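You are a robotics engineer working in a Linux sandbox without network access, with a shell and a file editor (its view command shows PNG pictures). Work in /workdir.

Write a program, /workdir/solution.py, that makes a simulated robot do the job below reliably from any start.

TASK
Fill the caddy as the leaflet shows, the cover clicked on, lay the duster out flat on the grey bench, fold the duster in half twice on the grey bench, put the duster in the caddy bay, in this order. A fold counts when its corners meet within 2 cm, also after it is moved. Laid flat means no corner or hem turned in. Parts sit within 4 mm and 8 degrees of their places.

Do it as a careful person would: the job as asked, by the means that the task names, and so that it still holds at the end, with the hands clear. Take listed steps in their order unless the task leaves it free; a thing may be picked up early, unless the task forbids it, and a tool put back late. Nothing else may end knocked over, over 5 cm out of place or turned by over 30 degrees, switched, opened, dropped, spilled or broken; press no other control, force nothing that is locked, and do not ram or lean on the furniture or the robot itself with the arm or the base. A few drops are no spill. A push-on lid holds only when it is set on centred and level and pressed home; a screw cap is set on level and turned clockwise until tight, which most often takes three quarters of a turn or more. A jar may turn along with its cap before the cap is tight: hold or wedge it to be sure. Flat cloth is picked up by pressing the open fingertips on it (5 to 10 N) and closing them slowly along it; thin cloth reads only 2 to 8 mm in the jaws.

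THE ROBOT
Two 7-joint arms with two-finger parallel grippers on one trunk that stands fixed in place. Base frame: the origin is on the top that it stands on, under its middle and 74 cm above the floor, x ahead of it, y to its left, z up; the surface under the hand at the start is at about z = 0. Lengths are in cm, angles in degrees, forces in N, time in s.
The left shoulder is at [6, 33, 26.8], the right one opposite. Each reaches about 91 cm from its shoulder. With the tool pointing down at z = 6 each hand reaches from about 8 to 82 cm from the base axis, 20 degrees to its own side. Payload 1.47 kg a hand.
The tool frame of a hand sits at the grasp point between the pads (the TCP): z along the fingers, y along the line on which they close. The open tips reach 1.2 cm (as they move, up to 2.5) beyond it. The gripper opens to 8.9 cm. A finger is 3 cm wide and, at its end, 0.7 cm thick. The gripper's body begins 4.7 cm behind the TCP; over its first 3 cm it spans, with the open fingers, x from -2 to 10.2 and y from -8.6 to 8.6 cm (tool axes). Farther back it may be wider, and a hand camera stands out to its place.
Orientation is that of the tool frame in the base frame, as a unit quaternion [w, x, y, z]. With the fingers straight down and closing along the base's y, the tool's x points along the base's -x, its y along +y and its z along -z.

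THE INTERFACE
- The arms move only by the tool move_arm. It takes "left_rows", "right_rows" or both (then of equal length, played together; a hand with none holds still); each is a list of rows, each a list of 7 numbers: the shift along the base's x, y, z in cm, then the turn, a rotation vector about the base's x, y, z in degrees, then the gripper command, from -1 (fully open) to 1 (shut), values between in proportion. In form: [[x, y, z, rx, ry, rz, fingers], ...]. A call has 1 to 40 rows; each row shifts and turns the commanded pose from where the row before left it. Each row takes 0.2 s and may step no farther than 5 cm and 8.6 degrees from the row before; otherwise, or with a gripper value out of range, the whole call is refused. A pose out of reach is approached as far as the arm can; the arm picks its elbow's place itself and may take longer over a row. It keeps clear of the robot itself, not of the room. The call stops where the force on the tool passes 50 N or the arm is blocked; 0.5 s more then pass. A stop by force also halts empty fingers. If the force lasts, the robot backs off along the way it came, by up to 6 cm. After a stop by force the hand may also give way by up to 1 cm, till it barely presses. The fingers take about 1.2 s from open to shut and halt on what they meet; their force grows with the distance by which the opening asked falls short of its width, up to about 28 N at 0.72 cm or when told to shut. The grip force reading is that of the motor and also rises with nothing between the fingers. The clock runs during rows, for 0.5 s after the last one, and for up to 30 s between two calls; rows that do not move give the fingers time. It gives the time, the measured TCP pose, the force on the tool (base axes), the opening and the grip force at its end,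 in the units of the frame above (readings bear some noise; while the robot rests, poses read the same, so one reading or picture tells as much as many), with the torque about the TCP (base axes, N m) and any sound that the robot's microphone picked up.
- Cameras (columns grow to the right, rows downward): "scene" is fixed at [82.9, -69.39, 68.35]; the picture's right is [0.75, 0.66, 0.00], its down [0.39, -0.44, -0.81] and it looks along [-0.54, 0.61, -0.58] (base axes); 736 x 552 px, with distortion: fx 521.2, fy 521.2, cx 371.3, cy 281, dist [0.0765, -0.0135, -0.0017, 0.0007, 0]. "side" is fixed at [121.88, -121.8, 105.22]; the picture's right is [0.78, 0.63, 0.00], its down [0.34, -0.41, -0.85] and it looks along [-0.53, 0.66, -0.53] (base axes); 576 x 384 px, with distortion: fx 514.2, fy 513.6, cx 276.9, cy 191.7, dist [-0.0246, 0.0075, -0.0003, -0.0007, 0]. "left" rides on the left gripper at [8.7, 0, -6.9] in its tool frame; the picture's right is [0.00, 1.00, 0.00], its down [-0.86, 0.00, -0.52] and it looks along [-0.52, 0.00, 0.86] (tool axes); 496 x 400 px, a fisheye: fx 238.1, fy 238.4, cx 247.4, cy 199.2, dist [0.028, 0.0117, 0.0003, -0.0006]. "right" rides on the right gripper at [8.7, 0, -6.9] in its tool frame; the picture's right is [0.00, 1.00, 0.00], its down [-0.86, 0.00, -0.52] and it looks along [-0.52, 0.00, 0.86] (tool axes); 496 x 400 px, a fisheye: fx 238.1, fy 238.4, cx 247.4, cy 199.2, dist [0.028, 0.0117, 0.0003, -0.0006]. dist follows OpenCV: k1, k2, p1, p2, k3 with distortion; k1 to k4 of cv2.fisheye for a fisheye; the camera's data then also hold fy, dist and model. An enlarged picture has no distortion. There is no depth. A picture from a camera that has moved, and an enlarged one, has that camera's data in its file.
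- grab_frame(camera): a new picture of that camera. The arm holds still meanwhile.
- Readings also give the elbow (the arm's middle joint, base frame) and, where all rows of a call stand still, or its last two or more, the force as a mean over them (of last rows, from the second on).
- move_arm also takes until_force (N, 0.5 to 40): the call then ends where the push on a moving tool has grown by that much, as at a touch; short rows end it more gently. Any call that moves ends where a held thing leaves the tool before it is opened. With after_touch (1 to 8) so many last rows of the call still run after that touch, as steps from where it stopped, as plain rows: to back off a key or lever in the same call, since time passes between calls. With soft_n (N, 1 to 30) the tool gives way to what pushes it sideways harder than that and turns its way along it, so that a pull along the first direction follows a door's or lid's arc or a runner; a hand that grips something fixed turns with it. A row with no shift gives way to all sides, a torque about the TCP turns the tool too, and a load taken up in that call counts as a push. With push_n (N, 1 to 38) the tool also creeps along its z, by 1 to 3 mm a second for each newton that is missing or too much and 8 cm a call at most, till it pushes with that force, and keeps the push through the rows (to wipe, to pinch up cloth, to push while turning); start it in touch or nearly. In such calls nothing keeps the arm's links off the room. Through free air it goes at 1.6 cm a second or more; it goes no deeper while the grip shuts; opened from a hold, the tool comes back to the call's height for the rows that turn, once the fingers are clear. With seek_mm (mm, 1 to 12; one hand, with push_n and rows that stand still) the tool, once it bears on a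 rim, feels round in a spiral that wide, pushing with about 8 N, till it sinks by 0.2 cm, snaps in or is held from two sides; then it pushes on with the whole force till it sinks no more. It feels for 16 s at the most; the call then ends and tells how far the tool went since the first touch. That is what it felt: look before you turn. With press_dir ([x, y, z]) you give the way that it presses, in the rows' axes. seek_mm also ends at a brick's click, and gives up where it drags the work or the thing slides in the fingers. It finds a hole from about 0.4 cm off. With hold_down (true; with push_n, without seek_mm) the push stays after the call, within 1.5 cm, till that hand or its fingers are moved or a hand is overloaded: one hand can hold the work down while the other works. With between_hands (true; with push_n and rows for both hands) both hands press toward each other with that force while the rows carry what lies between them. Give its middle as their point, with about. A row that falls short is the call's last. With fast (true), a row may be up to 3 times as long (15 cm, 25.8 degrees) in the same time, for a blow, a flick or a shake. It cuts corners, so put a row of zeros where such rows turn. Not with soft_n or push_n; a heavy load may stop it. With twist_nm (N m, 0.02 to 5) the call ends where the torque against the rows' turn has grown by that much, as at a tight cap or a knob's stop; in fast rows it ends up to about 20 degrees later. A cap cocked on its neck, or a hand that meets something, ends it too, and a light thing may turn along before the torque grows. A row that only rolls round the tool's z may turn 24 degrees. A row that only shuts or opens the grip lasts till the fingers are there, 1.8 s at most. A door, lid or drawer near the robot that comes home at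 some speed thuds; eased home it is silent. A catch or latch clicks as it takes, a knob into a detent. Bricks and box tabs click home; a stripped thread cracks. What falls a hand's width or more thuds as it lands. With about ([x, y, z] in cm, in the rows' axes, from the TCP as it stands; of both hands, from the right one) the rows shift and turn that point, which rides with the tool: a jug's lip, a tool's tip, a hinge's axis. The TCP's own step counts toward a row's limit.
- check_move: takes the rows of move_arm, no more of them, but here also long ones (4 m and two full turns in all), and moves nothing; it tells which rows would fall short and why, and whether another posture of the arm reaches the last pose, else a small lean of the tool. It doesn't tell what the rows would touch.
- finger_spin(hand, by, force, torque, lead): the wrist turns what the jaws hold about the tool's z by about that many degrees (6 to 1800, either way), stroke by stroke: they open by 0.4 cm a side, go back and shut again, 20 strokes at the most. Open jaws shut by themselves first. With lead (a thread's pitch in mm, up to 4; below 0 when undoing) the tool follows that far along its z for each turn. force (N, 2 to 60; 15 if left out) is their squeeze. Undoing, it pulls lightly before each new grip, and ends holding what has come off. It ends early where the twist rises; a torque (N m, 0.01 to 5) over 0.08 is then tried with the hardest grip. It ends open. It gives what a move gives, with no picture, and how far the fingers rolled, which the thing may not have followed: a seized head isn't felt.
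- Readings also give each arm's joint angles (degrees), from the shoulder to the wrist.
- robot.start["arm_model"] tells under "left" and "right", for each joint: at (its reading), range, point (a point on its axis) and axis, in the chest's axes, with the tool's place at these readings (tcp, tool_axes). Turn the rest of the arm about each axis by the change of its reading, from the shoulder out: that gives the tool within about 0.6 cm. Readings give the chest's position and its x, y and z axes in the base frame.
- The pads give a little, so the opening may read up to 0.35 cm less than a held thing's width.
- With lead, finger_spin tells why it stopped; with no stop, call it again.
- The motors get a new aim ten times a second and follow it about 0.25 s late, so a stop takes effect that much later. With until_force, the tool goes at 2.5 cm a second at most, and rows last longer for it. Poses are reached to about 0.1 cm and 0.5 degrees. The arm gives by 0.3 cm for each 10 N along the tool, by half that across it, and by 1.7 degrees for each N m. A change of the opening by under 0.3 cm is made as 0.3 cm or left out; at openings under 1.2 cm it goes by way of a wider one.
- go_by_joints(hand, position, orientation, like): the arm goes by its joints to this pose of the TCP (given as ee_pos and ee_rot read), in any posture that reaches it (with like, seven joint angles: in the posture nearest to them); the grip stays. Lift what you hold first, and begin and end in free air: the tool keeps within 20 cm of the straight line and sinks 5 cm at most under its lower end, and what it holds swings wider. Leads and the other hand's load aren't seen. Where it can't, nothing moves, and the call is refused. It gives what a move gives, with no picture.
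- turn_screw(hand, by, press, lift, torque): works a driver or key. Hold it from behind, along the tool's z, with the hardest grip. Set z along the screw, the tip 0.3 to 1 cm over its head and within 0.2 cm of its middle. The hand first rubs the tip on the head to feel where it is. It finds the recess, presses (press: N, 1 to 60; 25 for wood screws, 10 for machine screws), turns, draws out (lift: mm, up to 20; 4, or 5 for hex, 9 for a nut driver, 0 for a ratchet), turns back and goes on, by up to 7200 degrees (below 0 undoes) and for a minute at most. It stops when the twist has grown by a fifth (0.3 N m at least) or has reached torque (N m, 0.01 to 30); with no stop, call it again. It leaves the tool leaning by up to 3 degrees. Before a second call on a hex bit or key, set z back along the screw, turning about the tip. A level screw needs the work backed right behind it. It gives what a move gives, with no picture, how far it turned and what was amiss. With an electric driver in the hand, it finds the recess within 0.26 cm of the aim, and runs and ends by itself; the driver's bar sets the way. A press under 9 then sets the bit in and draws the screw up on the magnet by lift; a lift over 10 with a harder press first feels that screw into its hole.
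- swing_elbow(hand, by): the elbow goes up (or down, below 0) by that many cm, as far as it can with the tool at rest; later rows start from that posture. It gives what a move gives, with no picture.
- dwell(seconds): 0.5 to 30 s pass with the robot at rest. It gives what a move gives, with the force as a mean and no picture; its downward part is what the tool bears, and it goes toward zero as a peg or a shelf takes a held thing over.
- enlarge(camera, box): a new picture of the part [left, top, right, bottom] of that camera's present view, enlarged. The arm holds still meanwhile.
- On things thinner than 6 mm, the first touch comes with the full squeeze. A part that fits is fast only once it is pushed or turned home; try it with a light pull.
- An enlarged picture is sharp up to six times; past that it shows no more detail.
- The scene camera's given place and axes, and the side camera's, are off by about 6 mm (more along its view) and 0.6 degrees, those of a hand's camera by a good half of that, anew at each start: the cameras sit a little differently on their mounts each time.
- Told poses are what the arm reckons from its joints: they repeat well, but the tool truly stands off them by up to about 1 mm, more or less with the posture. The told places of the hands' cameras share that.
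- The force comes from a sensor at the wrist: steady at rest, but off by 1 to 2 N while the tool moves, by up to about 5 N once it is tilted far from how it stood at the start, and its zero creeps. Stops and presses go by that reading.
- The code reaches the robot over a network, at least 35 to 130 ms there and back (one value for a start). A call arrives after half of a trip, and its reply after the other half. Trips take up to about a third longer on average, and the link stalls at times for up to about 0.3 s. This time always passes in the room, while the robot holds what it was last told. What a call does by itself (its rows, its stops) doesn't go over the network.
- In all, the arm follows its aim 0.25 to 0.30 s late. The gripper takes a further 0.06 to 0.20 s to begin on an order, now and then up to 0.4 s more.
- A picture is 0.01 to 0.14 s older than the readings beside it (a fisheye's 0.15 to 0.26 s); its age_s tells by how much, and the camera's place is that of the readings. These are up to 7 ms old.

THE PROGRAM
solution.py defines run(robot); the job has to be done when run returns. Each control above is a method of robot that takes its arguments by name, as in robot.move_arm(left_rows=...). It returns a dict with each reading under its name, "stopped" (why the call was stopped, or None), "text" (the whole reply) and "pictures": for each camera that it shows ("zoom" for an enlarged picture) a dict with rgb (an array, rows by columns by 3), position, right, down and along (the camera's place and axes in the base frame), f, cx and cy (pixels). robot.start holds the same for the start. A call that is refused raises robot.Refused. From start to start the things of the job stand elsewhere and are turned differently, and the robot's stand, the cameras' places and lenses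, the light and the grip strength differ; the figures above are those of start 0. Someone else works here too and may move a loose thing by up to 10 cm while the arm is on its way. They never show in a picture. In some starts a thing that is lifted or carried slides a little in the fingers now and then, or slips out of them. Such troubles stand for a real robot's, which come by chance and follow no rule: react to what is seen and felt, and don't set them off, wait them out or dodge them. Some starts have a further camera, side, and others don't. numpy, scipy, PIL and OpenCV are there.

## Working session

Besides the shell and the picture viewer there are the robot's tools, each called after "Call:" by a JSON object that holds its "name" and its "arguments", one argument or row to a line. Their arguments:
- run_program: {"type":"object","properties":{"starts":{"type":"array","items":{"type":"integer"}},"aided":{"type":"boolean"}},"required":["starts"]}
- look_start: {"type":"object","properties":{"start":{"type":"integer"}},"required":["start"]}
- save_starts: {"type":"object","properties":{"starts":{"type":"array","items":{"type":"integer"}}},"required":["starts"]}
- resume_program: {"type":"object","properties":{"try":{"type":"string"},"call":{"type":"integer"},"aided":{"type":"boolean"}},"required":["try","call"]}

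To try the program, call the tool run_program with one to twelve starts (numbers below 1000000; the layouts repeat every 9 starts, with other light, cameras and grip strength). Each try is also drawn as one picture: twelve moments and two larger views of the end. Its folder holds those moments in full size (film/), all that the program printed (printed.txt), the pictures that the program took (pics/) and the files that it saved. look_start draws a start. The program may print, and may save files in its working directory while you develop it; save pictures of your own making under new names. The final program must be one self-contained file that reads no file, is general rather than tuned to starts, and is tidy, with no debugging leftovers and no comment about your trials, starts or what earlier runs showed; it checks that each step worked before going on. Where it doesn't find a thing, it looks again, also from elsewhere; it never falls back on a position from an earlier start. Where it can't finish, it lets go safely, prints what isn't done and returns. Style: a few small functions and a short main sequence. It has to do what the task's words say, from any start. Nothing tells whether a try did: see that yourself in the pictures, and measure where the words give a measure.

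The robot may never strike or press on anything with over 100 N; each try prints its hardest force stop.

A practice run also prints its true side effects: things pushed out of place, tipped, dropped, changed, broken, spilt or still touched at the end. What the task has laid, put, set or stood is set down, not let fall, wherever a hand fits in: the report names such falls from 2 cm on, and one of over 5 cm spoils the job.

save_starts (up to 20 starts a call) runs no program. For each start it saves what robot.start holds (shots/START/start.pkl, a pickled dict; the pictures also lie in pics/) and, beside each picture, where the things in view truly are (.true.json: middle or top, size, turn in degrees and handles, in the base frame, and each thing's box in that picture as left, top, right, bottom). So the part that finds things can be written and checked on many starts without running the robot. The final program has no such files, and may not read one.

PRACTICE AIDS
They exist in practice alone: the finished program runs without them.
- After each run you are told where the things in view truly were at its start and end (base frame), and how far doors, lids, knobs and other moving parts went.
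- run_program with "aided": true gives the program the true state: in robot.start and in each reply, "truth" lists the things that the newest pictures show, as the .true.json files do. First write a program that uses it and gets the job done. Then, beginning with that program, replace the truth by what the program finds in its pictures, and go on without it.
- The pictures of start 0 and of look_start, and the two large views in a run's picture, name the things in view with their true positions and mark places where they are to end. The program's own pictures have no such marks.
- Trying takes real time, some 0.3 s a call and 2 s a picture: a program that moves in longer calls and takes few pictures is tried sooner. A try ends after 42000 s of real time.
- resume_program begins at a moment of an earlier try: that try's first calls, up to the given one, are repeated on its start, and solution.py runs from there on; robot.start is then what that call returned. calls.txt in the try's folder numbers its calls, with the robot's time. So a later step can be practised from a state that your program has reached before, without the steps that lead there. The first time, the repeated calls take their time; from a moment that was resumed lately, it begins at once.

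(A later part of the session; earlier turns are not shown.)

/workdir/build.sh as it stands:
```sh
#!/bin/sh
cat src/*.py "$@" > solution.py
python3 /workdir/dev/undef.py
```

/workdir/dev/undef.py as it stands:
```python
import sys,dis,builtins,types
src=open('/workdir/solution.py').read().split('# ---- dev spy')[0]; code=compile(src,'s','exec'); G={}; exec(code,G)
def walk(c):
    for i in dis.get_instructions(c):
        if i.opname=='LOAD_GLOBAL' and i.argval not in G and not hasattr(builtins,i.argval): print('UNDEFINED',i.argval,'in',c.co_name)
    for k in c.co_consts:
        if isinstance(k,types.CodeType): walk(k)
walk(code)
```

```bash
cd /workdir && cat src/h_fold.py
```

```text
# ---------------------------------------------------------------- handling the duster

# A pinch's opening and how far inside the hem its outer finger lands, for one, two and four layers.
PINCH, BITE = 4.5, .9
DOUBLE_PINCH = 4.9, .38
STACK_PINCH = 8.7, .2
# The least that a pinch of so many layers reads.
THINNEST = {1: .22, 2: .68, 4: 1.73}
# How far from the hem a single layer is held, how far short a fold is let go, and how far from its corner the stack is held.
HELD, SHORT, INSET = 4.2, 4.8, 6
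BAY = np.array([4, 0, .6])
# The duster's sides after no, one and two folds, and how far its outline may stray from them.
SIZES = [((SIDE, SIDE), 1), ((30, 14.7), 2), ((14.8, 14.8), 2.3)]
# Ways for the fingertips, as ways_along takes them.
OVER_RIM = [(-14, 29, 0, 0), (-14, 11, 0, 0), (-8, 7, 0, 0), (-3.5, 5, 0, 0), (6.9, 4.4, 0, 0), (6.3, 2, 0, 0),
            (6.3, .8, 0, 0), (3.3, 1.5, 0, 8.7), (3.2, 2.8, -15, 8.7), (1.2, 2.8, -15, 8.7), (1.2, 15, 0, 8.7)]
DRAW_BACK = [(10, 20, 0, 0), (10, 4, 0, 0), (10, 1.5, 0, 0), (14.7, 1.5, 0, 0), (13.3, 2.5, 0, 0), (12.5, 18, 0, 0)]
PAT = [(-3.2, 18, 0, 8.7), (-3.2, 4, 7, 8.7), (-3.2, .9, 7, 8.7), (-4.7, .9, 7, 5.7), (-3.2, 1.2, 7, 8.7), (-3.2, 5, 7, 8.7)]
TRAIL = [(-2, 36, 0, 0), (-8, 32, 0, 0), (3, 17, 0, 0), (15, 2, 0, 0), (15, -.3, 0, 0),
         (17, 1.5, 0, 4), (17, 4, 0, 4), (18, 4, 0, 4), (18, 15, 0, 4)]
# A hold is the side that the camera is on and the wrist's tilt.
HOLDS = list(product((1, -1), (0, -12, 12, -24, 24)))
MILD = [hold for hold in HOLDS if abs(hold[1]) < 20]
# The wrist's lean while trailing and while setting down, by whether the way leads away from the robot.
ROLLS = {True: [(15, 0), (40, 0)], False: [(15, 0), (30, -15)]}


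def across(outward, side, tilt):
    """Tool axes that close along a direction, with the camera on one side or the other."""
    return down(bearing(outward) + 90 * side, tilt)


def ways_along(origin, ahead, axes, steps):
    """Waypoints for the fingertips, each given as distance ahead, height, forward lean of the wrist and opening."""
    return [by_tips(origin + far * ahead + z * UP, lean(bearing(ahead), roll) @ axes, width) for far, z, roll, width in steps]


def review_load(eyes):
    """Notes where the filled caddy and its parts now stand."""
    eyes.review_caddy()
    for name in PARTS:
        eyes.note(name, seat(eyes, name))


def make_room(rig, eyes):
    """Draws the caddy by its far wall to 2.5 cm from where it stood, if the duster would have to lie right next to it."""
    p, axes = eyes.home, eyes.poses['caddy'][1]
    cramped = (p - lanes(eyes)[0][1]) @ axes[:, 0] < SIDE / 2 + 19
    if cramped and rig.whim == 0 and np.linalg.norm(eyes.poses['caddy'][0] - p) < 2:
        _, stroke = rig.take_up([(abs(hold[1]) / 12, {hand: ways_along(p, axes[:, 0], across(axes[:, 0], *hold), DRAW_BACK)})
                                 for hand, hold in product(HANDS, MILD)], ['caddy'])
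        rig.move(part(stroke, 1, 2))
        rig.move(part(stroke, 2, 4), .4, until_force=8)
        rig.move(part(stroke, 4))
        review_load(eyes)
    return True


def pinch_ways(hem, outward, hold, width=PINCH, bite=BITE):
    """Four waypoints: down onto the cloth with the outer finger just inside a hem, and up again shut."""
    return ways_along(hem - bite * outward, -outward, across(outward, *hold),
                      [(9, 18, 0, width), (width / 2, 5, 0, width), (width / 2, .5, 0, width), (width - .3, 3.5, 0, 0)])


def set_down_ways(hem, outward, axes):
    """Nine waypoints that put a pinched hem down at a place, undo the pinch and stroke its pleat out."""
    return ways_along(hem - HELD * outward, outward, axes,
                      [(1.3, 3, 0, 0), (0, 1.2, 0, 0), (0, -.3, 0, 0), (2.3, 1.5, 0, 5), (2.3, 5, 0, 5),
                       (-3.2, 5, 0, 1.3), (-3.2, .2, 0, 1.3), (0, .5, 0, 7.7), (0, 15, 0, 7.7)])


def trail_ways(hem, ahead, axes, roll):
    """Four waypoints that trail the hanging duster ahead, its lower hem coming to lie at a place."""
    return ways_along(hem, ahead, axes, [(3, 33, roll, 0), (-2, 27, roll, 0), (4, 23.3, roll, 0), (20, 6.5, 0, 0)])


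def part(stroke, first, last=None):
    return {hand: path[first:last] for hand, path in stroke.items()}


def rub(rig, stroke, force):
    """Presses the fingertips on the cloth at a waypoint, and opens or shuts them along it for the next one.

    Shut fingers first part a little and settle. Then the hand shifts so that the inner finger stays put.
    """
    rig.move(part(stroke, 0, 1), .5, until_force=3)
    first = max(rig.asked[hand] or max(rig.width(hand) + .8, 1.3) for hand in stroke)
    last = max(next(iter(stroke.values()))[1][2], .5)
    widths = np.r_[np.arange(first, max(last, 1.2), np.copysign(.45, last - first)), [last] * 4]
    rows = {}
    for hand, (here, there, *_) in stroke.items():
        way = unit(at_height(there[0] - here[0], 0))
        rows[hand] = [[0, 0, 0, 0, 0, 0, width] for width in [here[2]] * 4 + [first] * 7] + [
            [*way * abs(now - then) / 2 + (tip_length(now) - tip_length(then)) * UP, 0, 0, 0, now * (now > 1.2)]
            for then, now in zip(widths, widths[1:])]
    rig.play(rows, push_n=force, press_dir=[0, 0, -1])


def pinch(rig, stroke, layers):
    """Takes up so many layers of cloth by a stroke's first waypoints."""
    rig.move(part(stroke, 1, 2))
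    rub(rig, part(stroke, 2), 10)
    if any(not THINNEST[layers] < rig.width(hand) < 3 for hand in stroke):
        rub(rig, {hand: [rig.pose(hand), path[2]] for hand, path in stroke.items()}, 7)
        raise Setback('the pinch missed the cloth')


def lay(rig, stroke):
    """Takes the cloth through a stroke whose last three waypoints let go of it."""
    rig.move(part(stroke, 0, -3), 1.5, THINNEST[1])
    rig.move(part(stroke, -3, -2), .4)
    rig.move(part(stroke, -2), 2)


def lay_pressed(rig, stroke, force=7):
    """Takes the cloth through a stroke, and undoes the pinch with the fingertips pressed on it."""
    rig.move(part(stroke, 0, -3), 1.5, THINNEST[1])
    rub(rig, part(stroke, -3), force)
    rig.move(part(stroke, -1))


def lay_smooth(rig, stroke):
    """Takes the cloth through a stroke that ends with setting its hem down."""
    lay_pressed(rig, part(stroke, 0, -4))
    lay_pressed(rig, part(stroke, -4), 4)


def spread_paths(corner, inward, along, hem, ahead, asides):
    """The (cost, path) options for a hand that takes a corner, with the trailing at each of two distances aside."""
    for hold, later, (roll, last) in product(HOLDS, HOLDS, ROLLS[ahead[0] > 0]):
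        axes = lean(bearing(ahead), last) @ across(ahead, *later)
        path = pinch_ways(corner + 1.5 * along, -inward, hold)
        path += ways_along(corner + 1.5 * along, inward, path[0][1], [(7, 13, 0, 0)])
        narrow, wide = (trail_ways(hem + aside, ahead, axes, roll) + set_down_ways(hem + aside + SIDE * ahead, ahead, axes)
                        for aside in asides)
        path = [(*wide[0][:2], PINCH)] + path[1:] + narrow + narrow[3::-1] + wide
        twist = Rotation.from_matrix(axes @ path[1][1].T).magnitude()
        if twist < 2.6:
            yield twist + 2 * (hold[0] != later[0]) + (abs(hold[1]) + abs(later[1]) + roll / 4 + abs(last)) / 40, path


def spreads(rig, squares, tips):
    """The strokes that could lay the duster out by the two ends of a hem, on the best of the squares that will do."""
    (_, first, (onward, first_in)), (_, second, (second_in, back)) = tips
    corners = (first, first_in, onward), (second, second_in, back)
    narrow = np.linalg.norm(np.subtract(*(corner + HELD * inward + 1.5 * along for corner, inward, along in corners))) / 2
    options = []
    for (cost, place, away), sign in product(squares, (1, -1)):
        ahead, left = sign * away, np.cross(UP, away)
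        if len(options) < 80 and unit(np.cross(second - first, UP)) @ ahead > -.4:
            paths = {hand: list(spread_paths(*corner, place - SIDE / 2 * ahead, ahead,
                                             np.outer([np.clip(narrow - .5, 7, 12), 14], side * left)))
                     for hand, side, corner in zip(HANDS, (1, -1), corners[::-sign])}
            options += [(cost + extra, stroke, place, ahead) for extra, stroke in rig.pairs(paths)]
    return options


def spread(rig, eyes, options):
    """Lifts the duster with both hands, pulls it taut between them and lays it out."""
    _, stroke, place, ahead = rig.take_up(options)
    pinch(rig, stroke, 1)
    eyes.duster, eyes.trailed = place, ahead
    rig.move(part(stroke, 3, 6), 2.5, THINNEST[1])
    rig.move(part(stroke, 22, 23), .4, THINNEST[1], until_force=2)
    narrow, wide = (np.linalg.norm(stroke['left'][k][0] - stroke['right'][k][0]) for k in (5, 22))
    share = max(np.linalg.norm(rig.pose('left')[0] - rig.pose('right')[0]) - .6 - narrow, 0) / (wide - narrow)
    lay_smooth(rig, {h: [between(*ways, share) for ways in zip(path[6:18], path[23:])] for h, path in stroke.items()})


def first_fold_paths(hem, onward, spine, ahead):
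    """The (cost, path) options for a hand that lifts the duster by the middle of a hem and trails both halves out."""
    for (side, tilt), later, roll in product(HOLDS, (0, -12, 12), (45, 30)):
        path = pinch_ways(hem, onward, (side, tilt), bite=-PINCH / 2)
        path += ways_along(hem, onward, path[0][1], [(-2, 16, 0, 0)])
        path += ways_along(spine, ahead, across(ahead, side, tilt + later), [
            (-24, 16, 0, 0), (-12, 11.5, roll / 2, 0), (-3, 3.5, roll, 0), (0, 1.3, roll, 0),
            (-.5, 2, roll, 3), (3, 7, roll, 3), (3, 16, 10, 3)])
        yield abs(tilt) / 25 + abs(later) / 12 + (45 - roll) / 7, path


def first_folds(rig, squares, corners):
    """The strokes that could fold the flat duster."""
    options, hems = [], (corners + np.roll(corners, -1, 0)) / 2
    hems += 1.5 * unit(corners.mean(0) - hems)
    for (cost, place, away), sign in product(squares, (1, -1)):
        ahead, left = sign * away, np.cross(UP, away)
        if len(options) < 160:
            ends = np.roll(hems, -np.argmax(hems @ left), 0)[::2]
            onward, half = sign * np.cross(unit(ends[0] - ends[1]), UP), np.linalg.norm(ends[0] - ends[1]) / 2 - .3
            strip = place + [(-3, 15, 0), (-3, -15, 0), (12, -15, 0), (12, 15, 0)] @ turn(UP, bearing(ahead)).T
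            cost += sum(2 for order in ORDERS if not rig.choose(second_folds(strip[order])))
            paths = {hand: list(first_fold_paths(end, onward, place + 12 * ahead + side * half * left, ahead))
                     for hand, end, side in zip(HANDS, ends, (1, -1))}
            options += [(cost + extra, stroke, -ahead) for extra, stroke in rig.pairs(paths)]
    return options


def fold_once(rig, eyes, corners):
    """Folds the flat duster. Gives the way that the hems come to face."""
    _, stroke, way = rig.take_up(first_folds(rig, lanes(eyes), corners))
    pinch(rig, stroke, 1)
    lay(rig, part(stroke, 3))
    return way


def second_folds(corners):
    """The strokes that could fold a strip's second side onto its last, where the pinched hem flips flat as it is let go."""
    start, end = corners[1:3].mean(0), corners[::3].mean(0)
    ahead = unit(end - start)
    for hand, (side, tilt), later in product(HANDS, HOLDS, (0, -12, 12)):
        axes = across(-ahead, side, tilt + later)
        path = pinch_ways(start, -ahead, (side, tilt), *DOUBLE_PINCH)
        path += ways_along(start, ahead, axes, [(8.6, 7, 12, 0), (15.6, 9.5, 28, 0)])
        path += ways_along(end - SHORT * ahead, ahead, axes,
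                           [(-3.3, 7, 35, 0), (0, 3, 35, 0), (-.9, 3.7, 35, 3.2), (2, 7.5, 35, 3.2), (2, 15, 15, 3.2)])
        yield abs(tilt) / 25 + abs(later) / 8, {hand: path}


def fold_again(rig, eyes, corners):
    """Folds the strip, best by the end where its lower layer sticks out: that one has the longer way round the fold."""
    ledges = [ledge(eyes, corners[order], .8) for order in ORDERS]
    _, stroke, eyes.order = rig.take_up((cost + 20 * width, stroke, order) for width, order in zip(ledges, ORDERS)
                                        for cost, stroke in second_folds(corners[order]))
    pinch(rig, stroke, 2)
    lay(rig, part(stroke, 3))


def sweeps(corners):
    """The strokes that could brush a turned-back hem out toward the first side."""
    ahead = facing(corners)
    for hand, hold in product(HANDS, MILD):
        steps = [(-12, 18, 0, 1.5), (-12, 3.8, 0, 1.5), (-8, 3, 0, 1.5), (.5, 2.8, 0, 1.5), (.5, 15, 0, 1.5)]
        yield abs(hold[1]) / 12, {hand: ways_along(.4 * corners[0] + .6 * corners[1], ahead, across(ahead, *hold), steps)}


def carries(rig, cost, hand, lift, paths, ignore=()):
    """The option, if any is safe, of a lifting stroke and the best of some strokes to go on with."""
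    now = rig.posture(hand, lift[-1])
    best = rig.choose([(cost + np.abs(rig.posture(hand, path[0]) - now).max() / 120, {hand: path}) for path in paths], ignore)
    return [(best[0], {hand: lift}, best[1])] if best else []


def carry(rig, eyes, options, layers):
    """Lifts the duster with one hand and lays it down elsewhere. Gives the turn that it got."""
    options = list(options)
    _, lift, onward = rig.take_up(options, [] if rig.choose(options) else ['caddy'])
    pinch(rig, lift, layers)
    rig.move(part(lift, 3), 1.5, THINNEST[1])
    rig.begin(onward)
    hand, = lift
    eyes.duster = at_height(onward[hand][-7][0], 0)
    lay_pressed(rig, part(onward, 0, -2))
    rig.move(part(onward, -2, -1), .4)
    rig.move(part(onward, -1))
    return onward[hand][0][1] @ lift[hand][0][1].T


def pat(rig, corners):
    """Pats the hems that the second fold brought together: one finger rests on the duster, the other pushes its edge."""
    outward = unit(corners[0] - corners[1])
    edge = corners[0] - 1.3 * facing(corners)
    options = [(abs(hold[1]) / 12, {hand: ways_along(edge, outward, across(outward, *hold), PAT)})
               for hand, hold in product(HANDS, MILD)]
    if rig.choose(options):
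        _, stroke = rig.take_up(options)
        rig.move(part(stroke, 1, 2))
        rig.move(part(stroke, 2), .3)


def shelvings(rig, eyes, corners):
    """The ways to lift the folded duster next to its loose corners and trail it into the bay, those away from the bottle."""
    hem, outward = corners[0] + INSET * unit(corners[1] - corners[0]), facing(corners)
    p, axes = eyes.poses['caddy']
    frames = [(ahead, np.cross(ahead, normal(corners))) for ahead in (axes[:, 1], -axes[:, 0], -axes[:, 1])]
    for hand, hold in product(HANDS, MILD):
        lift = pinch_ways(hem, outward, hold, *STACK_PINCH)
        lift += ways_along(hem, -outward, lift[0][1], [(13, 11, 0, 0), (13, 29, 0, 0)])
        yield from carries(rig, abs(hold[1]) / 12, hand, lift, [
            ways_along(p + axes @ BAY + .3 * aside, ahead, across(ahead, *hold), OVER_RIM)
            for ahead, aside in frames if (ahead + aside) @ axes @ (-1, 1, 0) < 1], ['caddy'])


def nudges(eyes, corners):
    """The strokes that could slide the duster's loose corners snug into a corner of the bay."""
    p, axes = eyes.poses['caddy']
    hems = unit(corners[0] + corners[1] - corners[2] - corners[3])
    twist = turn(UP, (bearing(axes[:, 0]) - bearing(hems) + 45) % 90 - 45)
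    sides = np.array([hems, np.cross(hems, normal(corners))])
    start = corners[0] - (6, 4.8) @ sides
    end = at_height(p + axes @ BAY, 0) + twist @ ((1.6, 5.75) @ sides)
    for hand, hold in product(HANDS, MILD):
        axes = across(hems, *hold)
        yield abs(hold[1]) / 12, {hand: [by_tips(start + z * UP, axes, 8.7) for z in (18, 6, 1.5)]
                                  + [by_tips(end + z * UP, twist @ axes, 8.7) for z in (2.7, 18)]}


def nudge(rig, eyes, corners):
    _, stroke = rig.take_up(nudges(eyes, corners), ['caddy'])
    rig.move(part(stroke, 1, 2))
    rig.move(part(stroke, 2, 3), .5, until_force=3)
    rig.move(part(stroke, 3, 4), .3, push_n=4, press_dir=[0, 0, -1])
    rig.move(part(stroke, 4))


def hauls(rig, eyes, outline, loose):
    """The ways to lift the top layer alone, best by a loose corner, so that the duster falls open, and trail it over the bench."""
    (_, place, away), *_ = lanes(eyes)
    for (like, corner, (along, inward)), hand, hold in product(tips_of(outline), HANDS, MILD):
        lift = pinch_ways(corner + 2.2 * along, -inward, hold, min(3 + rig.whim / 2, PINCH), .8)
        lift += ways_along(corner, inward, lift[0][1], [(7, 33, 0, 0)])
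        yield from carries(rig, abs(hold[1]) / 12 - like + np.linalg.norm(corner - loose) / 10, hand, lift, [
            ways_along(place, ahead, across(ahead, side, 0), TRAIL)
            for ahead in (turn(UP, 30) @ away, turn(UP, -30) @ away) for side in (1, -1)])


def hem_ends(eyes, outline):
    """Pairs of the outline's pointed places, counter-clockwise, with the doubt that they are the two ends of a hem.

    The hem that trailed in the last laying is the one to trust.
    """
    tips, rated = list(tips_of(outline)), []
    for i, j in permutations(range(len(tips)), 2):
        (one, here, _), (other, there, _) = tips[i], tips[j]
        length = np.linalg.norm(there - here)
        straight = np.linalg.norm(np.linspace(here, there, 20)[:, None] - outline, axis=2).min(1).max() < 2
        passed = sum(max(0, 1 + tip[0] / 1.5) for tip in (tips * 2)[i + 1:j + len(tips) * (j < i)])
        if 14 < length < SIDE + 2:
            rated.append((3 * passed - one - other - 2 * (straight and length > SIDE - 3) + (here + there) @ eyes.trailed / 20
                          + eyes.rig.chance.random() * eyes.rig.whim / 4, (tips[i], tips[j])))
    return sorted(rated, key=lambda entry: entry[0])


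def open_out(rig, eyes, outline, loose, folded):
    """Spreads the duster with both hands. If it is folded, stays doubled or is out of their reach, one shakes it out."""
    squares, options, areas = lanes(eyes), [], eyes.areas
    areas.append(cv2.contourArea(outline[:, :2].astype(np.float32)) / SIDE ** 2)
    doubled = folded or rig.whim % 4 == 3 or len(areas) > 3 and max(areas[-3:]) < min(max(areas[:-3]) + .08, .7)
    for doubt, tips in hem_ends(eyes, outline):
        if not doubled and all(cost > 3 * doubt + 4 for cost, *_ in options):
            options += [(cost + 3 * doubt, *rest) for cost, *rest in spreads(rig, squares, tips)]
    if options:
        spread(rig, eyes, options)
    else:
        areas.clear()
        carry(rig, eyes, hauls(rig, eyes, outline, loose), 1)


def measure(eyes, folds):
    """Looks at the duster. Gives its outline, its corners, whether it has the shape due after so many folds, and the views."""
    outline, views = see_duster(eyes, 1.8 if folds == 2 else .3)
    if folds == 2:
        outline = evenly(outline[ConvexHull(outline[:, :2]).vertices])
    corners, stray = box_of(outline, eyes.hems)
    corners = corners[eyes.order if folds == 2 else ORDERS[0]]
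    sides, slack = SIZES[folds]
    lengths = np.linalg.norm(corners - np.roll(corners, -1, 0), axis=1)
    return outline, corners, max(stray, *np.abs(lengths - sides * 2)) <= slack, views


def shelve(rig, eyes, corners, steps):
    """Takes the folded duster to the bay. If that fails half way, its folds no longer count."""
    review_load(eyes)
    pat(rig, corners)
    steps.append('in hand')
    eyes.hems = carry(rig, eyes, shelvings(rig, eyes, corners), 4) @ eyes.hems
    steps.remove('in hand')


def tend_duster(rig, eyes, steps):
    """Looks at the duster and takes it one step further; steps lists those made since it lay flat."""
    folds = steps.count('folded')
    outline, corners, shapely, views = measure(eyes, folds)
    creased = folds == 2 and 'nudged' not in steps and creasing(views, corners) > .08
    p, axes = eyes.poses['caddy']
    outside = np.abs((outline - p) @ axes - BAY).max() - 10.2
    spoilt = not shapely or 'in hand' in steps or rig.whim > (1 if creased else 3)
    if folds == 2 and outside > 3 and not spoilt and not creased:
        spoilt = ledge(eyes, corners, 2) > 2.25 + .2 * eyes.refolds
    if spoilt:
        open_out(rig, eyes, outline, corners[0], folds > 0)
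        eyes.refolds += folds == 2
        steps.clear()
    elif folds == 0:
        eyes.hems = fold_once(rig, eyes, corners)
        steps.append('folded')
    elif folds == 1:
        fold_again(rig, eyes, corners)
        steps.append('folded')
    elif creased:
        rig.move(rig.take_up(sweeps(np.roll(corners, 1, 0)), ['caddy'])[1], 1.5)
        raise Setback('a hem was turned back')
    elif outside > 3:
        shelve(rig, eyes, corners, steps)
    elif outside > 0 or 'nudged' not in steps:
        steps.append('nudged')
        nudge(rig, eyes, corners)
    else:
        return True
    return False
```

```bash
cd /workdir && ./build.sh && grep -c "dev\b" solution.py; grep -nE "open\(|pickle|truth|import " solution.py; tail -3 solution.py; cp solution.py dev/solution_127.py; md5sum solution.py
```

```text
0
5:from collections import namedtuple
6:from itertools import compress, islice, permutations, product
8:import cv2
9:import numpy as np
10:from scipy.ndimage import gaussian_filter, map_coordinates, minimum_filter1d
11:from scipy.spatial import ConvexHull
12:from scipy.spatial.transform import Rotation
        del stages[0]
    if stages:
        print('Not done:', '; '.join(what for what, *_ in stages))
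2f283f0e49f80fe01223e0788930bb9b  solution.py
```

Call:
{"name": "run_program", "arguments": {
  "starts": [304,305,306,307,308,309,310,311,312,313,314,315]
}}

```text
start 304: the program ran to its end; ended at 996 s after 457 calls; force stops 0; side effects: none; picture: runs/127_start304/film.png
truly, at the start (base frame, cm): pump bottle middle [32.2, -34.4, 6.6], turned 109.0 degrees; slim black marker middle [28.4, -23.0, 6.9], turned 109.0 degrees; slim orange marker middle [30.2, -28.2, 6.9], turned 109.0 degrees; red eraser middle [38.8, -22.7, 2.5], turned 109.0 degrees; pump cover middle [42.0, -32.2, 2.6], turned 109.0 degrees; duster middle [27.4, 2.8, 2.0], its own corners [[36.1, 7.5, 0.3], [35.7, -2.5, 0.4], [17.6, -3.1, 0.3], [26.1, 14.9, 0.6]], 29% lying open; grey bench top [12.6, -2.0, 0.0], turned -90.0 degrees; caddy bay top [37.6, 39.0, 0.6], turned 90.0 degrees; small parts board middle [35.4, -28.1, 1.9], turned 109.0 degrees; cleaning caddy middle [37.6, 35.0, 2.0], turned 90.0 degrees
truly, at the end (base frame, cm): pump bottle middle [30.7, 25.1, 6.3], turned 114.0 degrees; slim black marker middle [36.3, 22.7, 6.2], turned 99.0 degrees; slim orange marker middle [36.4, 27.1, 6.2], turned 99.0 degrees; red eraser middle [43.2, 25.1, 2.2], turned 0.0 degrees; pump cover middle [30.7, 25.1, 10.8], turned 119.0 degrees; duster middle [36.9, 41.4, 1.8], its own corners [[31.1, 47.5, 3.2], [30.2, 48.4, 2.3], [29.5, 48.2, 1.8], [29.9, 47.7, 1.1]], 26% lying open; grey bench top [12.6, -2.0, 0.0], turned -90.0 degrees; caddy bay top [37.6, 39.0, 0.6], turned 90.0 degrees; cleaning caddy middle [37.5, 35.0, 2.0], turned 90.0 degrees; board eraser middle [68.0, 64.6, 25.9], turned 0.0 degrees

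start 305: the program ran to its end; ended at 2077 s after 870 calls; force stops 0; side effects: none; picture: runs/127_start305/film.png
truly, at the start (base frame, cm): pump bottle middle [30.0, -21.3, 6.6], turned 84.0 degrees; slim black marker middle [31.3, -9.4, 6.9], turned 84.0 degrees; slim orange marker middle [30.7, -14.8, 6.9], turned 84.0 degrees; red eraser middle [40.9, -13.5, 2.5], turned 84.0 degrees; pump cover middle [39.8, -23.4, 2.6], turned 84.0 degrees; duster middle [27.4, 12.8, 2.0], its own corners [[36.1, 17.5, 0.3], [35.7, 7.5, 0.4], [17.7, 6.9, 0.3], [26.1, 24.9, 0.6]], 29% lying open; grey bench top [12.6, 8.0, 0.0], turned -90.0 degrees; caddy bay top [37.6, 49.0, 0.6], turned 90.0 degrees; cleaning caddy middle [37.6, 45.0, 2.0], turned 90.0 degrees; small parts board middle [35.5, -16.9, 1.9], turned 84.0 degrees
truly, at the end (base frame, cm): pump bottle middle [31.4, 35.1, 6.3], turned -28.0 degrees; slim black marker middle [37.0, 32.8, 6.2], turned 13.0 degrees; slim orange marker middle [37.0, 37.1, 6.2], turned 130.0 degrees; red eraser middle [43.9, 34.9, 2.2], turned 0.0 degrees; pump cover middle [31.4, 35.1, 10.8], turned 92.0 degrees; duster middle [38.0, 51.2, 1.9], its own corners [[31.3, 57.6, 2.9], [30.5, 57.0, 1.1], [31.0, 57.9, 1.5], [31.8, 58.5, 1.0]], 26% lying open; grey bench top [12.6, 8.0, 0.0], turned -90.0 degrees; caddy bay top [38.3, 49.1, 0.6], turned 89.0 degrees; cleaning caddy middle [38.3, 45.1, 2.0], turned 89.0 degrees
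Setback (placing the bottle): it slipped out of the fingers
Setback (folding and stowing the duster): no safe way for the arms
Setback (folding and stowing the duster): no safe way for the arms
Setback (folding and stowing the duster): no safe way for the arms
Setback (folding and stowing the duster): no safe way for the arms

start 306: the program ran to its end; ended at 994 s after 454 calls; force stops 0; side effects: none; picture: runs/127_start306/film.png
truly, at the start (base frame, cm): pump bottle middle [33.5, -36.5, 6.6], turned 111.0 degrees; slim black marker middle [29.2, -25.3, 6.9], turned 111.0 degrees; slim orange marker middle [31.2, -30.4, 6.9], turned 111.0 degrees; red eraser middle [39.7, -24.6, 2.5], turned 111.0 degrees; pump cover middle [43.2, -33.9, 2.6], turned 111.0 degrees; duster middle [27.4, 2.8, 2.0], its own corners [[36.1, 7.5, 0.3], [35.7, -2.5, 0.4], [17.6, -3.1, 0.3], [26.1, 14.9, 0.6]], 29% lying open; grey bench top [12.6, -2.0, 0.0], turned -90.0 degrees; caddy bay top [37.6, 39.0, 0.6], turned 90.0 degrees; small parts board middle [36.4, -30.1, 1.9], turned 111.0 degrees; cleaning caddy middle [37.6, 35.0, 2.0], turned 90.0 degrees
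truly, at the end (base frame, cm): pump bottle middle [30.4, 24.8, 6.3], turned 100.0 degrees; slim black marker middle [35.9, 22.4, 6.2], turned 112.0 degrees; slim orange marker middle [36.0, 26.7, 6.2], turned 102.0 degrees; red eraser middle [42.7, 24.5, 2.2], turned -1.0 degrees; pump cover middle [30.4, 24.8, 10.8], turned 106.0 degrees; duster middle [37.1, 41.1, 1.8], its own corners [[30.0, 47.9, 1.4], [30.3, 48.1, 0.9], [30.6, 47.1, 3.5], [30.7, 48.3, 1.7]], 26% lying open; grey bench top [12.6, -2.0, 0.0], turned -90.0 degrees; caddy bay top [37.6, 38.7, 0.6], turned 88.0 degrees; cleaning caddy middle [37.5, 34.7, 2.0], turned 88.0 degrees; board eraser middle [68.0, 64.6, 25.9], turned 0.0 degrees
Setback (placing the eraser): the caddy has moved

start 307: the program ran to its end; ended at 1403 s after 638 calls; force stops 0; side effects: none; picture: runs/127_start307/film.png
truly, at the start (base frame, cm): pump bottle middle [30.6, -30.1, 6.6], turned 98.0 degrees; slim black marker middle [28.9, -18.2, 6.9], turned 98.0 degrees; slim orange marker middle [29.7, -23.7, 6.9], turned 98.0 degrees; red eraser middle [39.3, -19.8, 2.5], turned 98.0 degrees; pump cover middle [40.6, -29.8, 2.6], turned 98.0 degrees; duster middle [27.4, 2.8, 2.0], its own corners [[36.1, 7.5, 0.3], [35.7, -2.5, 0.4], [17.6, -3.1, 0.3], [26.1, 14.9, 0.6]], 29% lying open; grey bench top [12.6, -2.0, 0.0], turned -90.0 degrees; caddy bay top [37.6, 39.0, 0.6], turned 90.0 degrees; small parts board middle [34.8, -24.5, 1.9], turned 98.0 degrees; cleaning caddy middle [37.6, 35.0, 2.0], turned 90.0 degrees
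truly, at the end (base frame, cm): pump bottle middle [30.9, 27.3, 6.3], turned 97.0 degrees; slim black marker middle [36.6, 25.1, 6.2], turned 103.0 degrees; slim orange marker middle [36.6, 29.4, 6.2], turned 111.0 degrees; red eraser middle [43.3, 27.5, 2.2], turned 0.0 degrees; pump cover middle [30.9, 27.3, 10.8], turned 100.0 degrees; duster middle [37.4, 43.8, 1.8], its own corners [[30.7, 50.7, 2.1], [29.8, 50.5, 1.7], [30.0, 50.4, 0.9], [31.5, 49.8, 3.6]], 26% lying open; grey bench top [12.6, -2.0, 0.0], turned -90.0 degrees; caddy bay top [37.7, 41.4, 0.6], turned 90.0 degrees; cleaning caddy middle [37.7, 37.4, 2.0], turned 90.0 degrees; board eraser middle [68.0, 64.6, 25.9], turned 0.0 degrees
Setback (folding and stowing the duster): no safe way for the arms

start 308: the program ran to its end; ended at 2357 s after 1016 calls; force stops 0; side effects: none; picture: runs/127_start308/film.png
truly, at the start (base frame, cm): pump bottle middle [6.8, -17.0, 6.6], turned 52.0 degrees; slim black marker middle [14.2, -7.5, 6.9], turned 52.0 degrees; slim orange marker middle [10.8, -11.9, 6.9], turned 52.0 degrees; red eraser middle [20.2, -16.1, 2.5], turned 52.0 degrees; pump cover middle [14.0, -23.9, 2.6], turned 52.0 degrees; duster middle [28.4, 10.9, 2.0], its own corners [[37.9, 8.1, 0.3], [30.5, 1.3, 0.4], [17.4, 13.6, 0.3], [36.1, 20.4, 0.6]], 29% lying open; grey bench top [14.6, 18.0, 0.0], turned -135.0 degrees; caddy bay top [61.2, 29.3, 0.6], turned 45.0 degrees; cleaning caddy middle [58.4, 26.5, 2.0], turned 45.0 degrees; small parts board middle [13.8, -16.1, 1.9], turned 52.0 degrees
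truly, at the end (base frame, cm): pump bottle middle [48.3, 25.9, 6.3], turned 43.0 degrees; slim black marker middle [50.6, 20.3, 6.2], turned 68.0 degrees; slim orange marker middle [53.7, 23.4, 6.2], turned 40.0 degrees; red eraser middle [57.1, 17.2, 2.2], turned -45.0 degrees; pump cover middle [48.3, 25.9, 10.8], turned 35.0 degrees; duster middle [64.7, 32.4, 1.8], its own corners [[73.7, 32.0, 3.1], [73.9, 33.4, 1.1], [74.7, 32.1, 1.5], [73.9, 32.2, 0.9]], 26% lying open; grey bench top [14.6, 18.0, 0.0], turned -135.0 degrees; caddy bay top [63.0, 31.1, 0.6], turned 45.0 degrees; cleaning caddy middle [60.2, 28.2, 2.0], turned 45.0 degrees; board eraser middle [100.8, 25.9, 25.9], turned -45.0 degrees
Setback (folding and stowing the duster): the pinch missed the cloth

start 309: the program ran to its end; ended at 932 s after 414 calls; force stops 0; side effects: none; picture: runs/127_start309/film.png
truly, at the start (base frame, cm): pump bottle middle [8.9, -11.6, 6.6], turned 19.0 degrees; slim black marker middle [20.2, -7.6, 6.9], turned 19.0 degrees; slim orange marker middle [15.0, -9.4, 6.9], turned 19.0 degrees; red eraser middle [20.7, -18.1, 2.5], turned 19.0 degrees; pump cover middle [11.2, -21.4, 2.6], turned 19.0 degrees; duster middle [28.4, 10.9, 2.0], its own corners [[37.9, 8.1, 0.3], [30.5, 1.3, 0.4], [17.4, 13.6, 0.3], [36.1, 20.4, 0.6]], 29% lying open; grey bench top [14.6, 18.0, 0.0], turned -135.0 degrees; caddy bay top [61.2, 29.3, 0.6], turned 45.0 degrees; small parts board middle [15.2, -14.7, 1.9], turned 19.0 degrees; cleaning caddy middle [58.4, 26.5, 2.0], turned 45.0 degrees
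truly, at the end (base frame, cm): pump bottle middle [48.5, 25.4, 6.3], turned 10.0 degrees; slim black marker middle [50.9, 19.9, 6.2], turned -48.0 degrees; slim orange marker middle [53.9, 23.0, 6.2], turned 9.0 degrees; red eraser middle [57.3, 16.8, 2.2], turned -44.0 degrees; pump cover middle [48.5, 25.4, 10.8], turned 27.0 degrees; duster middle [65.1, 31.9, 1.9], its own corners [[74.0, 31.6, 3.2], [74.0, 32.3, 0.9], [74.9, 32.3, 1.3], [74.7, 32.5, 1.9]], 26% lying open; grey bench top [14.6, 18.0, 0.0], turned -135.0 degrees; caddy bay top [63.1, 30.7, 0.6], turned 46.0 degrees; cleaning caddy middle [60.3, 27.9, 2.0], turned 46.0 degrees; board eraser middle [100.8, 25.9, 25.9], turned -45.0 degrees
Setback (placing the cover): the cover has moved

start 310: the program ran to its end; ended at 1987 s after 844 calls; force stops 0; side effects: none; picture: runs/127_start310/film.png
truly, at the start (base frame, cm): pump bottle middle [30.5, -35.4, 6.6], turned 86.0 degrees; slim black marker middle [31.3, -23.4, 6.9], turned 86.0 degrees; slim orange marker middle [30.9, -28.9, 6.9], turned 86.0 degrees; red eraser middle [41.1, -27.1, 2.5], turned 86.0 degrees; pump cover middle [40.4, -37.1, 2.6], turned 86.0 degrees; duster middle [27.4, 2.8, 2.0], its own corners [[36.1, 7.5, 0.3], [35.7, -2.5, 0.4], [17.6, -3.1, 0.3], [26.1, 14.9, 0.6]], 29% lying open; grey bench top [12.6, -2.0, 0.0], turned -90.0 degrees; caddy bay top [37.6, 39.0, 0.6], turned 90.0 degrees; small parts board middle [35.8, -30.8, 1.9], turned 86.0 degrees; cleaning caddy middle [37.6, 35.0, 2.0], turned 90.0 degrees
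truly, at the end (base frame, cm): pump bottle middle [31.7, 25.2, 6.3], turned 79.0 degrees; slim black marker middle [37.3, 22.9, 6.2], turned 87.0 degrees; slim orange marker middle [37.3, 27.2, 6.2], turned 94.0 degrees; red eraser middle [44.1, 25.2, 2.2], turned 0.0 degrees; pump cover middle [31.7, 25.2, 10.8], turned 84.0 degrees; duster middle [37.7, 41.6, 1.8], its own corners [[30.8, 47.4, 3.4], [31.3, 48.6, 0.9], [30.6, 48.5, 1.4], [30.9, 48.6, 1.9]], 24% lying open; grey bench top [12.6, -2.0, 0.0], turned -90.0 degrees; caddy bay top [38.4, 39.2, 0.6], turned 90.0 degrees; cleaning caddy middle [38.4, 35.2, 2.0], turned 90.0 degrees; board eraser middle [68.0, 64.6, 25.9], turned 0.0 degrees
Setback (folding and stowing the duster): a hem was turned back
Setback (folding and stowing the duster): the pinch missed the cloth
Setback (folding and stowing the duster): the pinch missed the cloth
Setback (folding and stowing the duster): it slipped out of the fingers
Setback (folding and stowing the duster): the pinch missed the cloth

start 311: the program ran to its end; ended at 873 s after 421 calls; force stops 0; side effects: none; picture: runs/127_start311/film.png
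truly, at the start (base frame, cm): pump bottle middle [32.1, -33.4, 6.6], turned 84.0 degrees; slim black marker middle [33.4, -21.5, 6.9], turned 84.0 degrees; slim orange marker middle [32.8, -26.9, 6.9], turned 84.0 degrees; red eraser middle [43.0, -25.5, 2.5], turned 84.0 degrees; pump cover middle [41.9, -35.4, 2.6], turned 84.0 degrees; duster middle [27.4, 2.8, 2.0], its own corners [[36.1, 7.5, 0.3], [35.7, -2.5, 0.4], [17.6, -3.1, 0.3], [26.1, 14.9, 0.6]], 29% lying open; grey bench top [12.6, -2.0, 0.0], turned -90.0 degrees; caddy bay top [37.6, 39.0, 0.6], turned 90.0 degrees; small parts board middle [37.6, -29.0, 1.9], turned 84.0 degrees; cleaning caddy middle [37.6, 35.0, 2.0], turned 90.0 degrees
truly, at the end (base frame, cm): pump bottle middle [30.6, 25.1, 6.3], turned 84.0 degrees; slim black marker middle [36.2, 22.8, 6.2], turned 104.0 degrees; slim orange marker middle [36.2, 27.1, 6.2], turned 71.0 degrees; red eraser middle [43.0, 25.1, 2.2], turned -1.0 degrees; pump cover middle [30.6, 25.1, 10.8], turned 88.0 degrees; duster middle [39.9, 38.4, 1.8], its own corners [[45.8, 31.5, 2.8], [46.7, 32.2, 0.9], [46.8, 31.9, 2.0], [47.4, 31.4, 3.0]], 26% lying open; grey bench top [12.6, -2.0, 0.0], turned -90.0 degrees; caddy bay top [37.5, 39.1, 0.6], turned 90.0 degrees; board eraser middle [68.0, 64.6, 25.9], turned 0.0 degrees; cleaning caddy middle [37.5, 35.1, 2.0], turned 90.0 degrees

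start 312: the program ran to its end; ended at 1567 s after 701 calls; force stops 0; side effects: none; picture: runs/127_start312/film.png
truly, at the start (base frame, cm): pump bottle middle [31.4, -32.9, 6.6], turned 83.0 degrees; slim black marker middle [32.9, -21.0, 6.9], turned 83.0 degrees; slim orange marker middle [32.2, -26.5, 6.9], turned 83.0 degrees; red eraser middle [42.5, -25.3, 2.5], turned 83.0 degrees; pump cover middle [41.2, -35.2, 2.6], turned 83.0 degrees; duster middle [27.4, 2.8, 2.0], its own corners [[36.1, 7.5, 0.3], [35.7, -2.5, 0.4], [17.6, -3.1, 0.3], [26.1, 14.9, 0.6]], 29% lying open; grey bench top [12.6, -2.0, 0.0], turned -90.0 degrees; caddy bay top [37.6, 39.0, 0.6], turned 90.0 degrees; small parts board middle [37.0, -28.6, 1.9], turned 83.0 degrees; cleaning caddy middle [37.6, 35.0, 2.0], turned 90.0 degrees
truly, at the end (base frame, cm): pump bottle middle [30.7, 25.4, 6.3], turned 68.0 degrees; slim black marker middle [36.2, 23.1, 6.2], turned 101.0 degrees; slim orange marker middle [36.2, 27.4, 6.2], turned 73.0 degrees; red eraser middle [43.0, 25.4, 2.2], turned 0.0 degrees; pump cover middle [30.7, 25.4, 10.8], turned 78.0 degrees; duster middle [36.8, 41.8, 1.8], its own corners [[29.7, 48.7, 1.5], [30.8, 48.8, 2.9], [29.9, 47.7, 3.2], [30.0, 48.2, 0.9]], 26% lying open; grey bench top [12.6, -2.0, 0.0], turned -90.0 degrees; caddy bay top [37.5, 39.4, 0.6], turned 90.0 degrees; cleaning caddy middle [37.5, 35.4, 2.0], turned 90.0 degrees; board eraser middle [68.0, 64.6, 25.9], turned 0.0 degrees
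Setback (placing the eraser): the eraser is not in the fingers
Setback (folding and stowing the duster): the pinch missed the cloth

start 313: the program ran to its end; ended at 914 s after 418 calls; force stops 0; side effects: none; picture: runs/127_start313/film.png
truly, at the start (base frame, cm): pump bottle middle [32.2, -34.4, 6.6], turned 109.0 degrees; slim black marker middle [28.4, -23.0, 6.9], turned 109.0 degrees; slim orange marker middle [30.2, -28.2, 6.9], turned 109.0 degrees; red eraser middle [38.8, -22.7, 2.5], turned 109.0 degrees; pump cover middle [42.0, -32.2, 2.6], turned 109.0 degrees; duster middle [27.4, 2.8, 2.0], its own corners [[36.1, 7.5, 0.3], [35.7, -2.5, 0.4], [17.6, -3.1, 0.3], [26.1, 14.9, 0.6]], 29% lying open; grey bench top [12.6, -2.0, 0.0], turned -90.0 degrees; caddy bay top [37.6, 39.0, 0.6], turned 90.0 degrees; small parts board middle [35.4, -28.1, 1.9], turned 109.0 degrees; cleaning caddy middle [37.6, 35.0, 2.0], turned 90.0 degrees
truly, at the end (base frame, cm): pump bottle middle [30.5, 25.3, 6.3], turned 107.0 degrees; slim black marker middle [36.1, 22.9, 6.2], turned 104.0 degrees; slim orange marker middle [36.1, 27.2, 6.2], turned 101.0 degrees; red eraser middle [42.9, 25.2, 2.2], turned -1.0 degrees; pump cover middle [30.5, 25.3, 10.8], turned 99.0 degrees; duster middle [36.7, 41.6, 1.8], its own corners [[29.9, 47.5, 2.7], [30.9, 48.6, 2.2], [29.9, 48.6, 1.4], [30.5, 48.5, 0.9]], 25% lying open; grey bench top [12.6, -2.0, 0.0], turned -90.0 degrees; caddy bay top [37.4, 39.2, 0.6], turned 89.0 degrees; cleaning caddy middle [37.4, 35.2, 2.0], turned 89.0 degrees; board eraser middle [68.0, 64.6, 25.9], turned 0.0 degrees

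start 314: the program ran to its end; ended at 902 s after 424 calls; force stops 0; side effects: none; picture: runs/127_start314/film.png
truly, at the start (base frame, cm): pump bottle middle [30.0, -21.3, 6.6], turned 84.0 degrees; slim black marker middle [31.3, -9.4, 6.9], turned 84.0 degrees; slim orange marker middle [30.7, -14.8, 6.9], turned 84.0 degrees; red eraser middle [40.9, -13.5, 2.5], turned 84.0 degrees; pump cover middle [39.8, -23.4, 2.6], turned 84.0 degrees; duster middle [27.4, 12.8, 2.0], its own corners [[36.1, 17.5, 0.3], [35.7, 7.5, 0.4], [17.7, 6.9, 0.3], [26.1, 24.9, 0.6]], 29% lying open; grey bench top [12.6, 8.0, 0.0], turned -90.0 degrees; caddy bay top [37.6, 49.0, 0.6], turned 90.0 degrees; small parts board middle [35.5, -16.9, 1.9], turned 84.0 degrees; cleaning caddy middle [37.6, 45.0, 2.0], turned 90.0 degrees
truly, at the end (base frame, cm): pump bottle middle [30.4, 35.0, 6.3], turned 71.0 degrees; slim black marker middle [36.0, 32.7, 6.2], turned 10.0 degrees; slim orange marker middle [36.1, 37.0, 6.2], turned 103.0 degrees; red eraser middle [42.8, 35.0, 2.2], turned -1.0 degrees; pump cover middle [30.4, 35.0, 10.8], turned 76.0 degrees; duster middle [36.9, 51.4, 1.8], its own corners [[29.9, 58.4, 1.4], [30.1, 58.3, 0.9], [30.3, 57.3, 3.5], [31.0, 58.4, 1.9]], 25% lying open; grey bench top [12.6, 8.0, 0.0], turned -90.0 degrees; caddy bay top [37.4, 49.0, 0.6], turned 89.0 degrees; cleaning caddy middle [37.4, 45.0, 2.0], turned 89.0 degrees; board eraser middle [68.0, 74.6, 25.9], turned 0.0 degrees

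start 315: the program ran to its end; ended at 1598 s after 716 calls; force stops 0; side effects: none; picture: runs/127_start315/film.png
truly, at the start (base frame, cm): pump bottle middle [33.5, -36.5, 6.6], turned 111.0 degrees; slim black marker middle [29.2, -25.3, 6.9], turned 111.0 degrees; slim orange marker middle [31.2, -30.4, 6.9], turned 111.0 degrees; red eraser middle [39.7, -24.5, 2.5], turned 111.0 degrees; pump cover middle [43.2, -33.9, 2.6], turned 111.0 degrees; duster middle [27.4, 2.8, 2.0], its own corners [[36.1, 7.5, 0.3], [35.7, -2.5, 0.4], [17.6, -3.1, 0.3], [26.1, 14.9, 0.6]], 29% lying open; grey bench top [12.6, -2.0, 0.0], turned -90.0 degrees; caddy bay top [37.6, 39.0, 0.6], turned 90.0 degrees; cleaning caddy middle [37.6, 35.0, 2.0], turned 90.0 degrees; small parts board middle [36.4, -30.1, 1.9], turned 111.0 degrees
truly, at the end (base frame, cm): pump bottle middle [31.0, 25.3, 6.3], turned 112.0 degrees; slim black marker middle [36.7, 23.1, 6.2], turned 118.0 degrees; slim orange marker middle [36.6, 27.4, 6.2], turned 113.0 degrees; red eraser middle [43.4, 25.5, 2.2], turned -179.0 degrees; pump cover middle [31.0, 25.3, 10.8], turned 120.0 degrees; duster middle [40.0, 39.3, 1.8], its own corners [[47.0, 32.1, 1.8], [46.3, 32.6, 1.1], [46.2, 33.6, 3.3], [47.5, 33.3, 3.8]], 26% lying open; grey bench top [12.6, -2.0, 0.0], turned -90.0 degrees; caddy bay top [37.6, 39.4, 0.6], turned 91.0 degrees; cleaning caddy middle [37.7, 35.4, 2.0], turned 91.0 degrees; board eraser middle [68.0, 64.6, 25.9], turned 0.0 degrees
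Setback (folding and stowing the duster): the pinch missed the cloth
```

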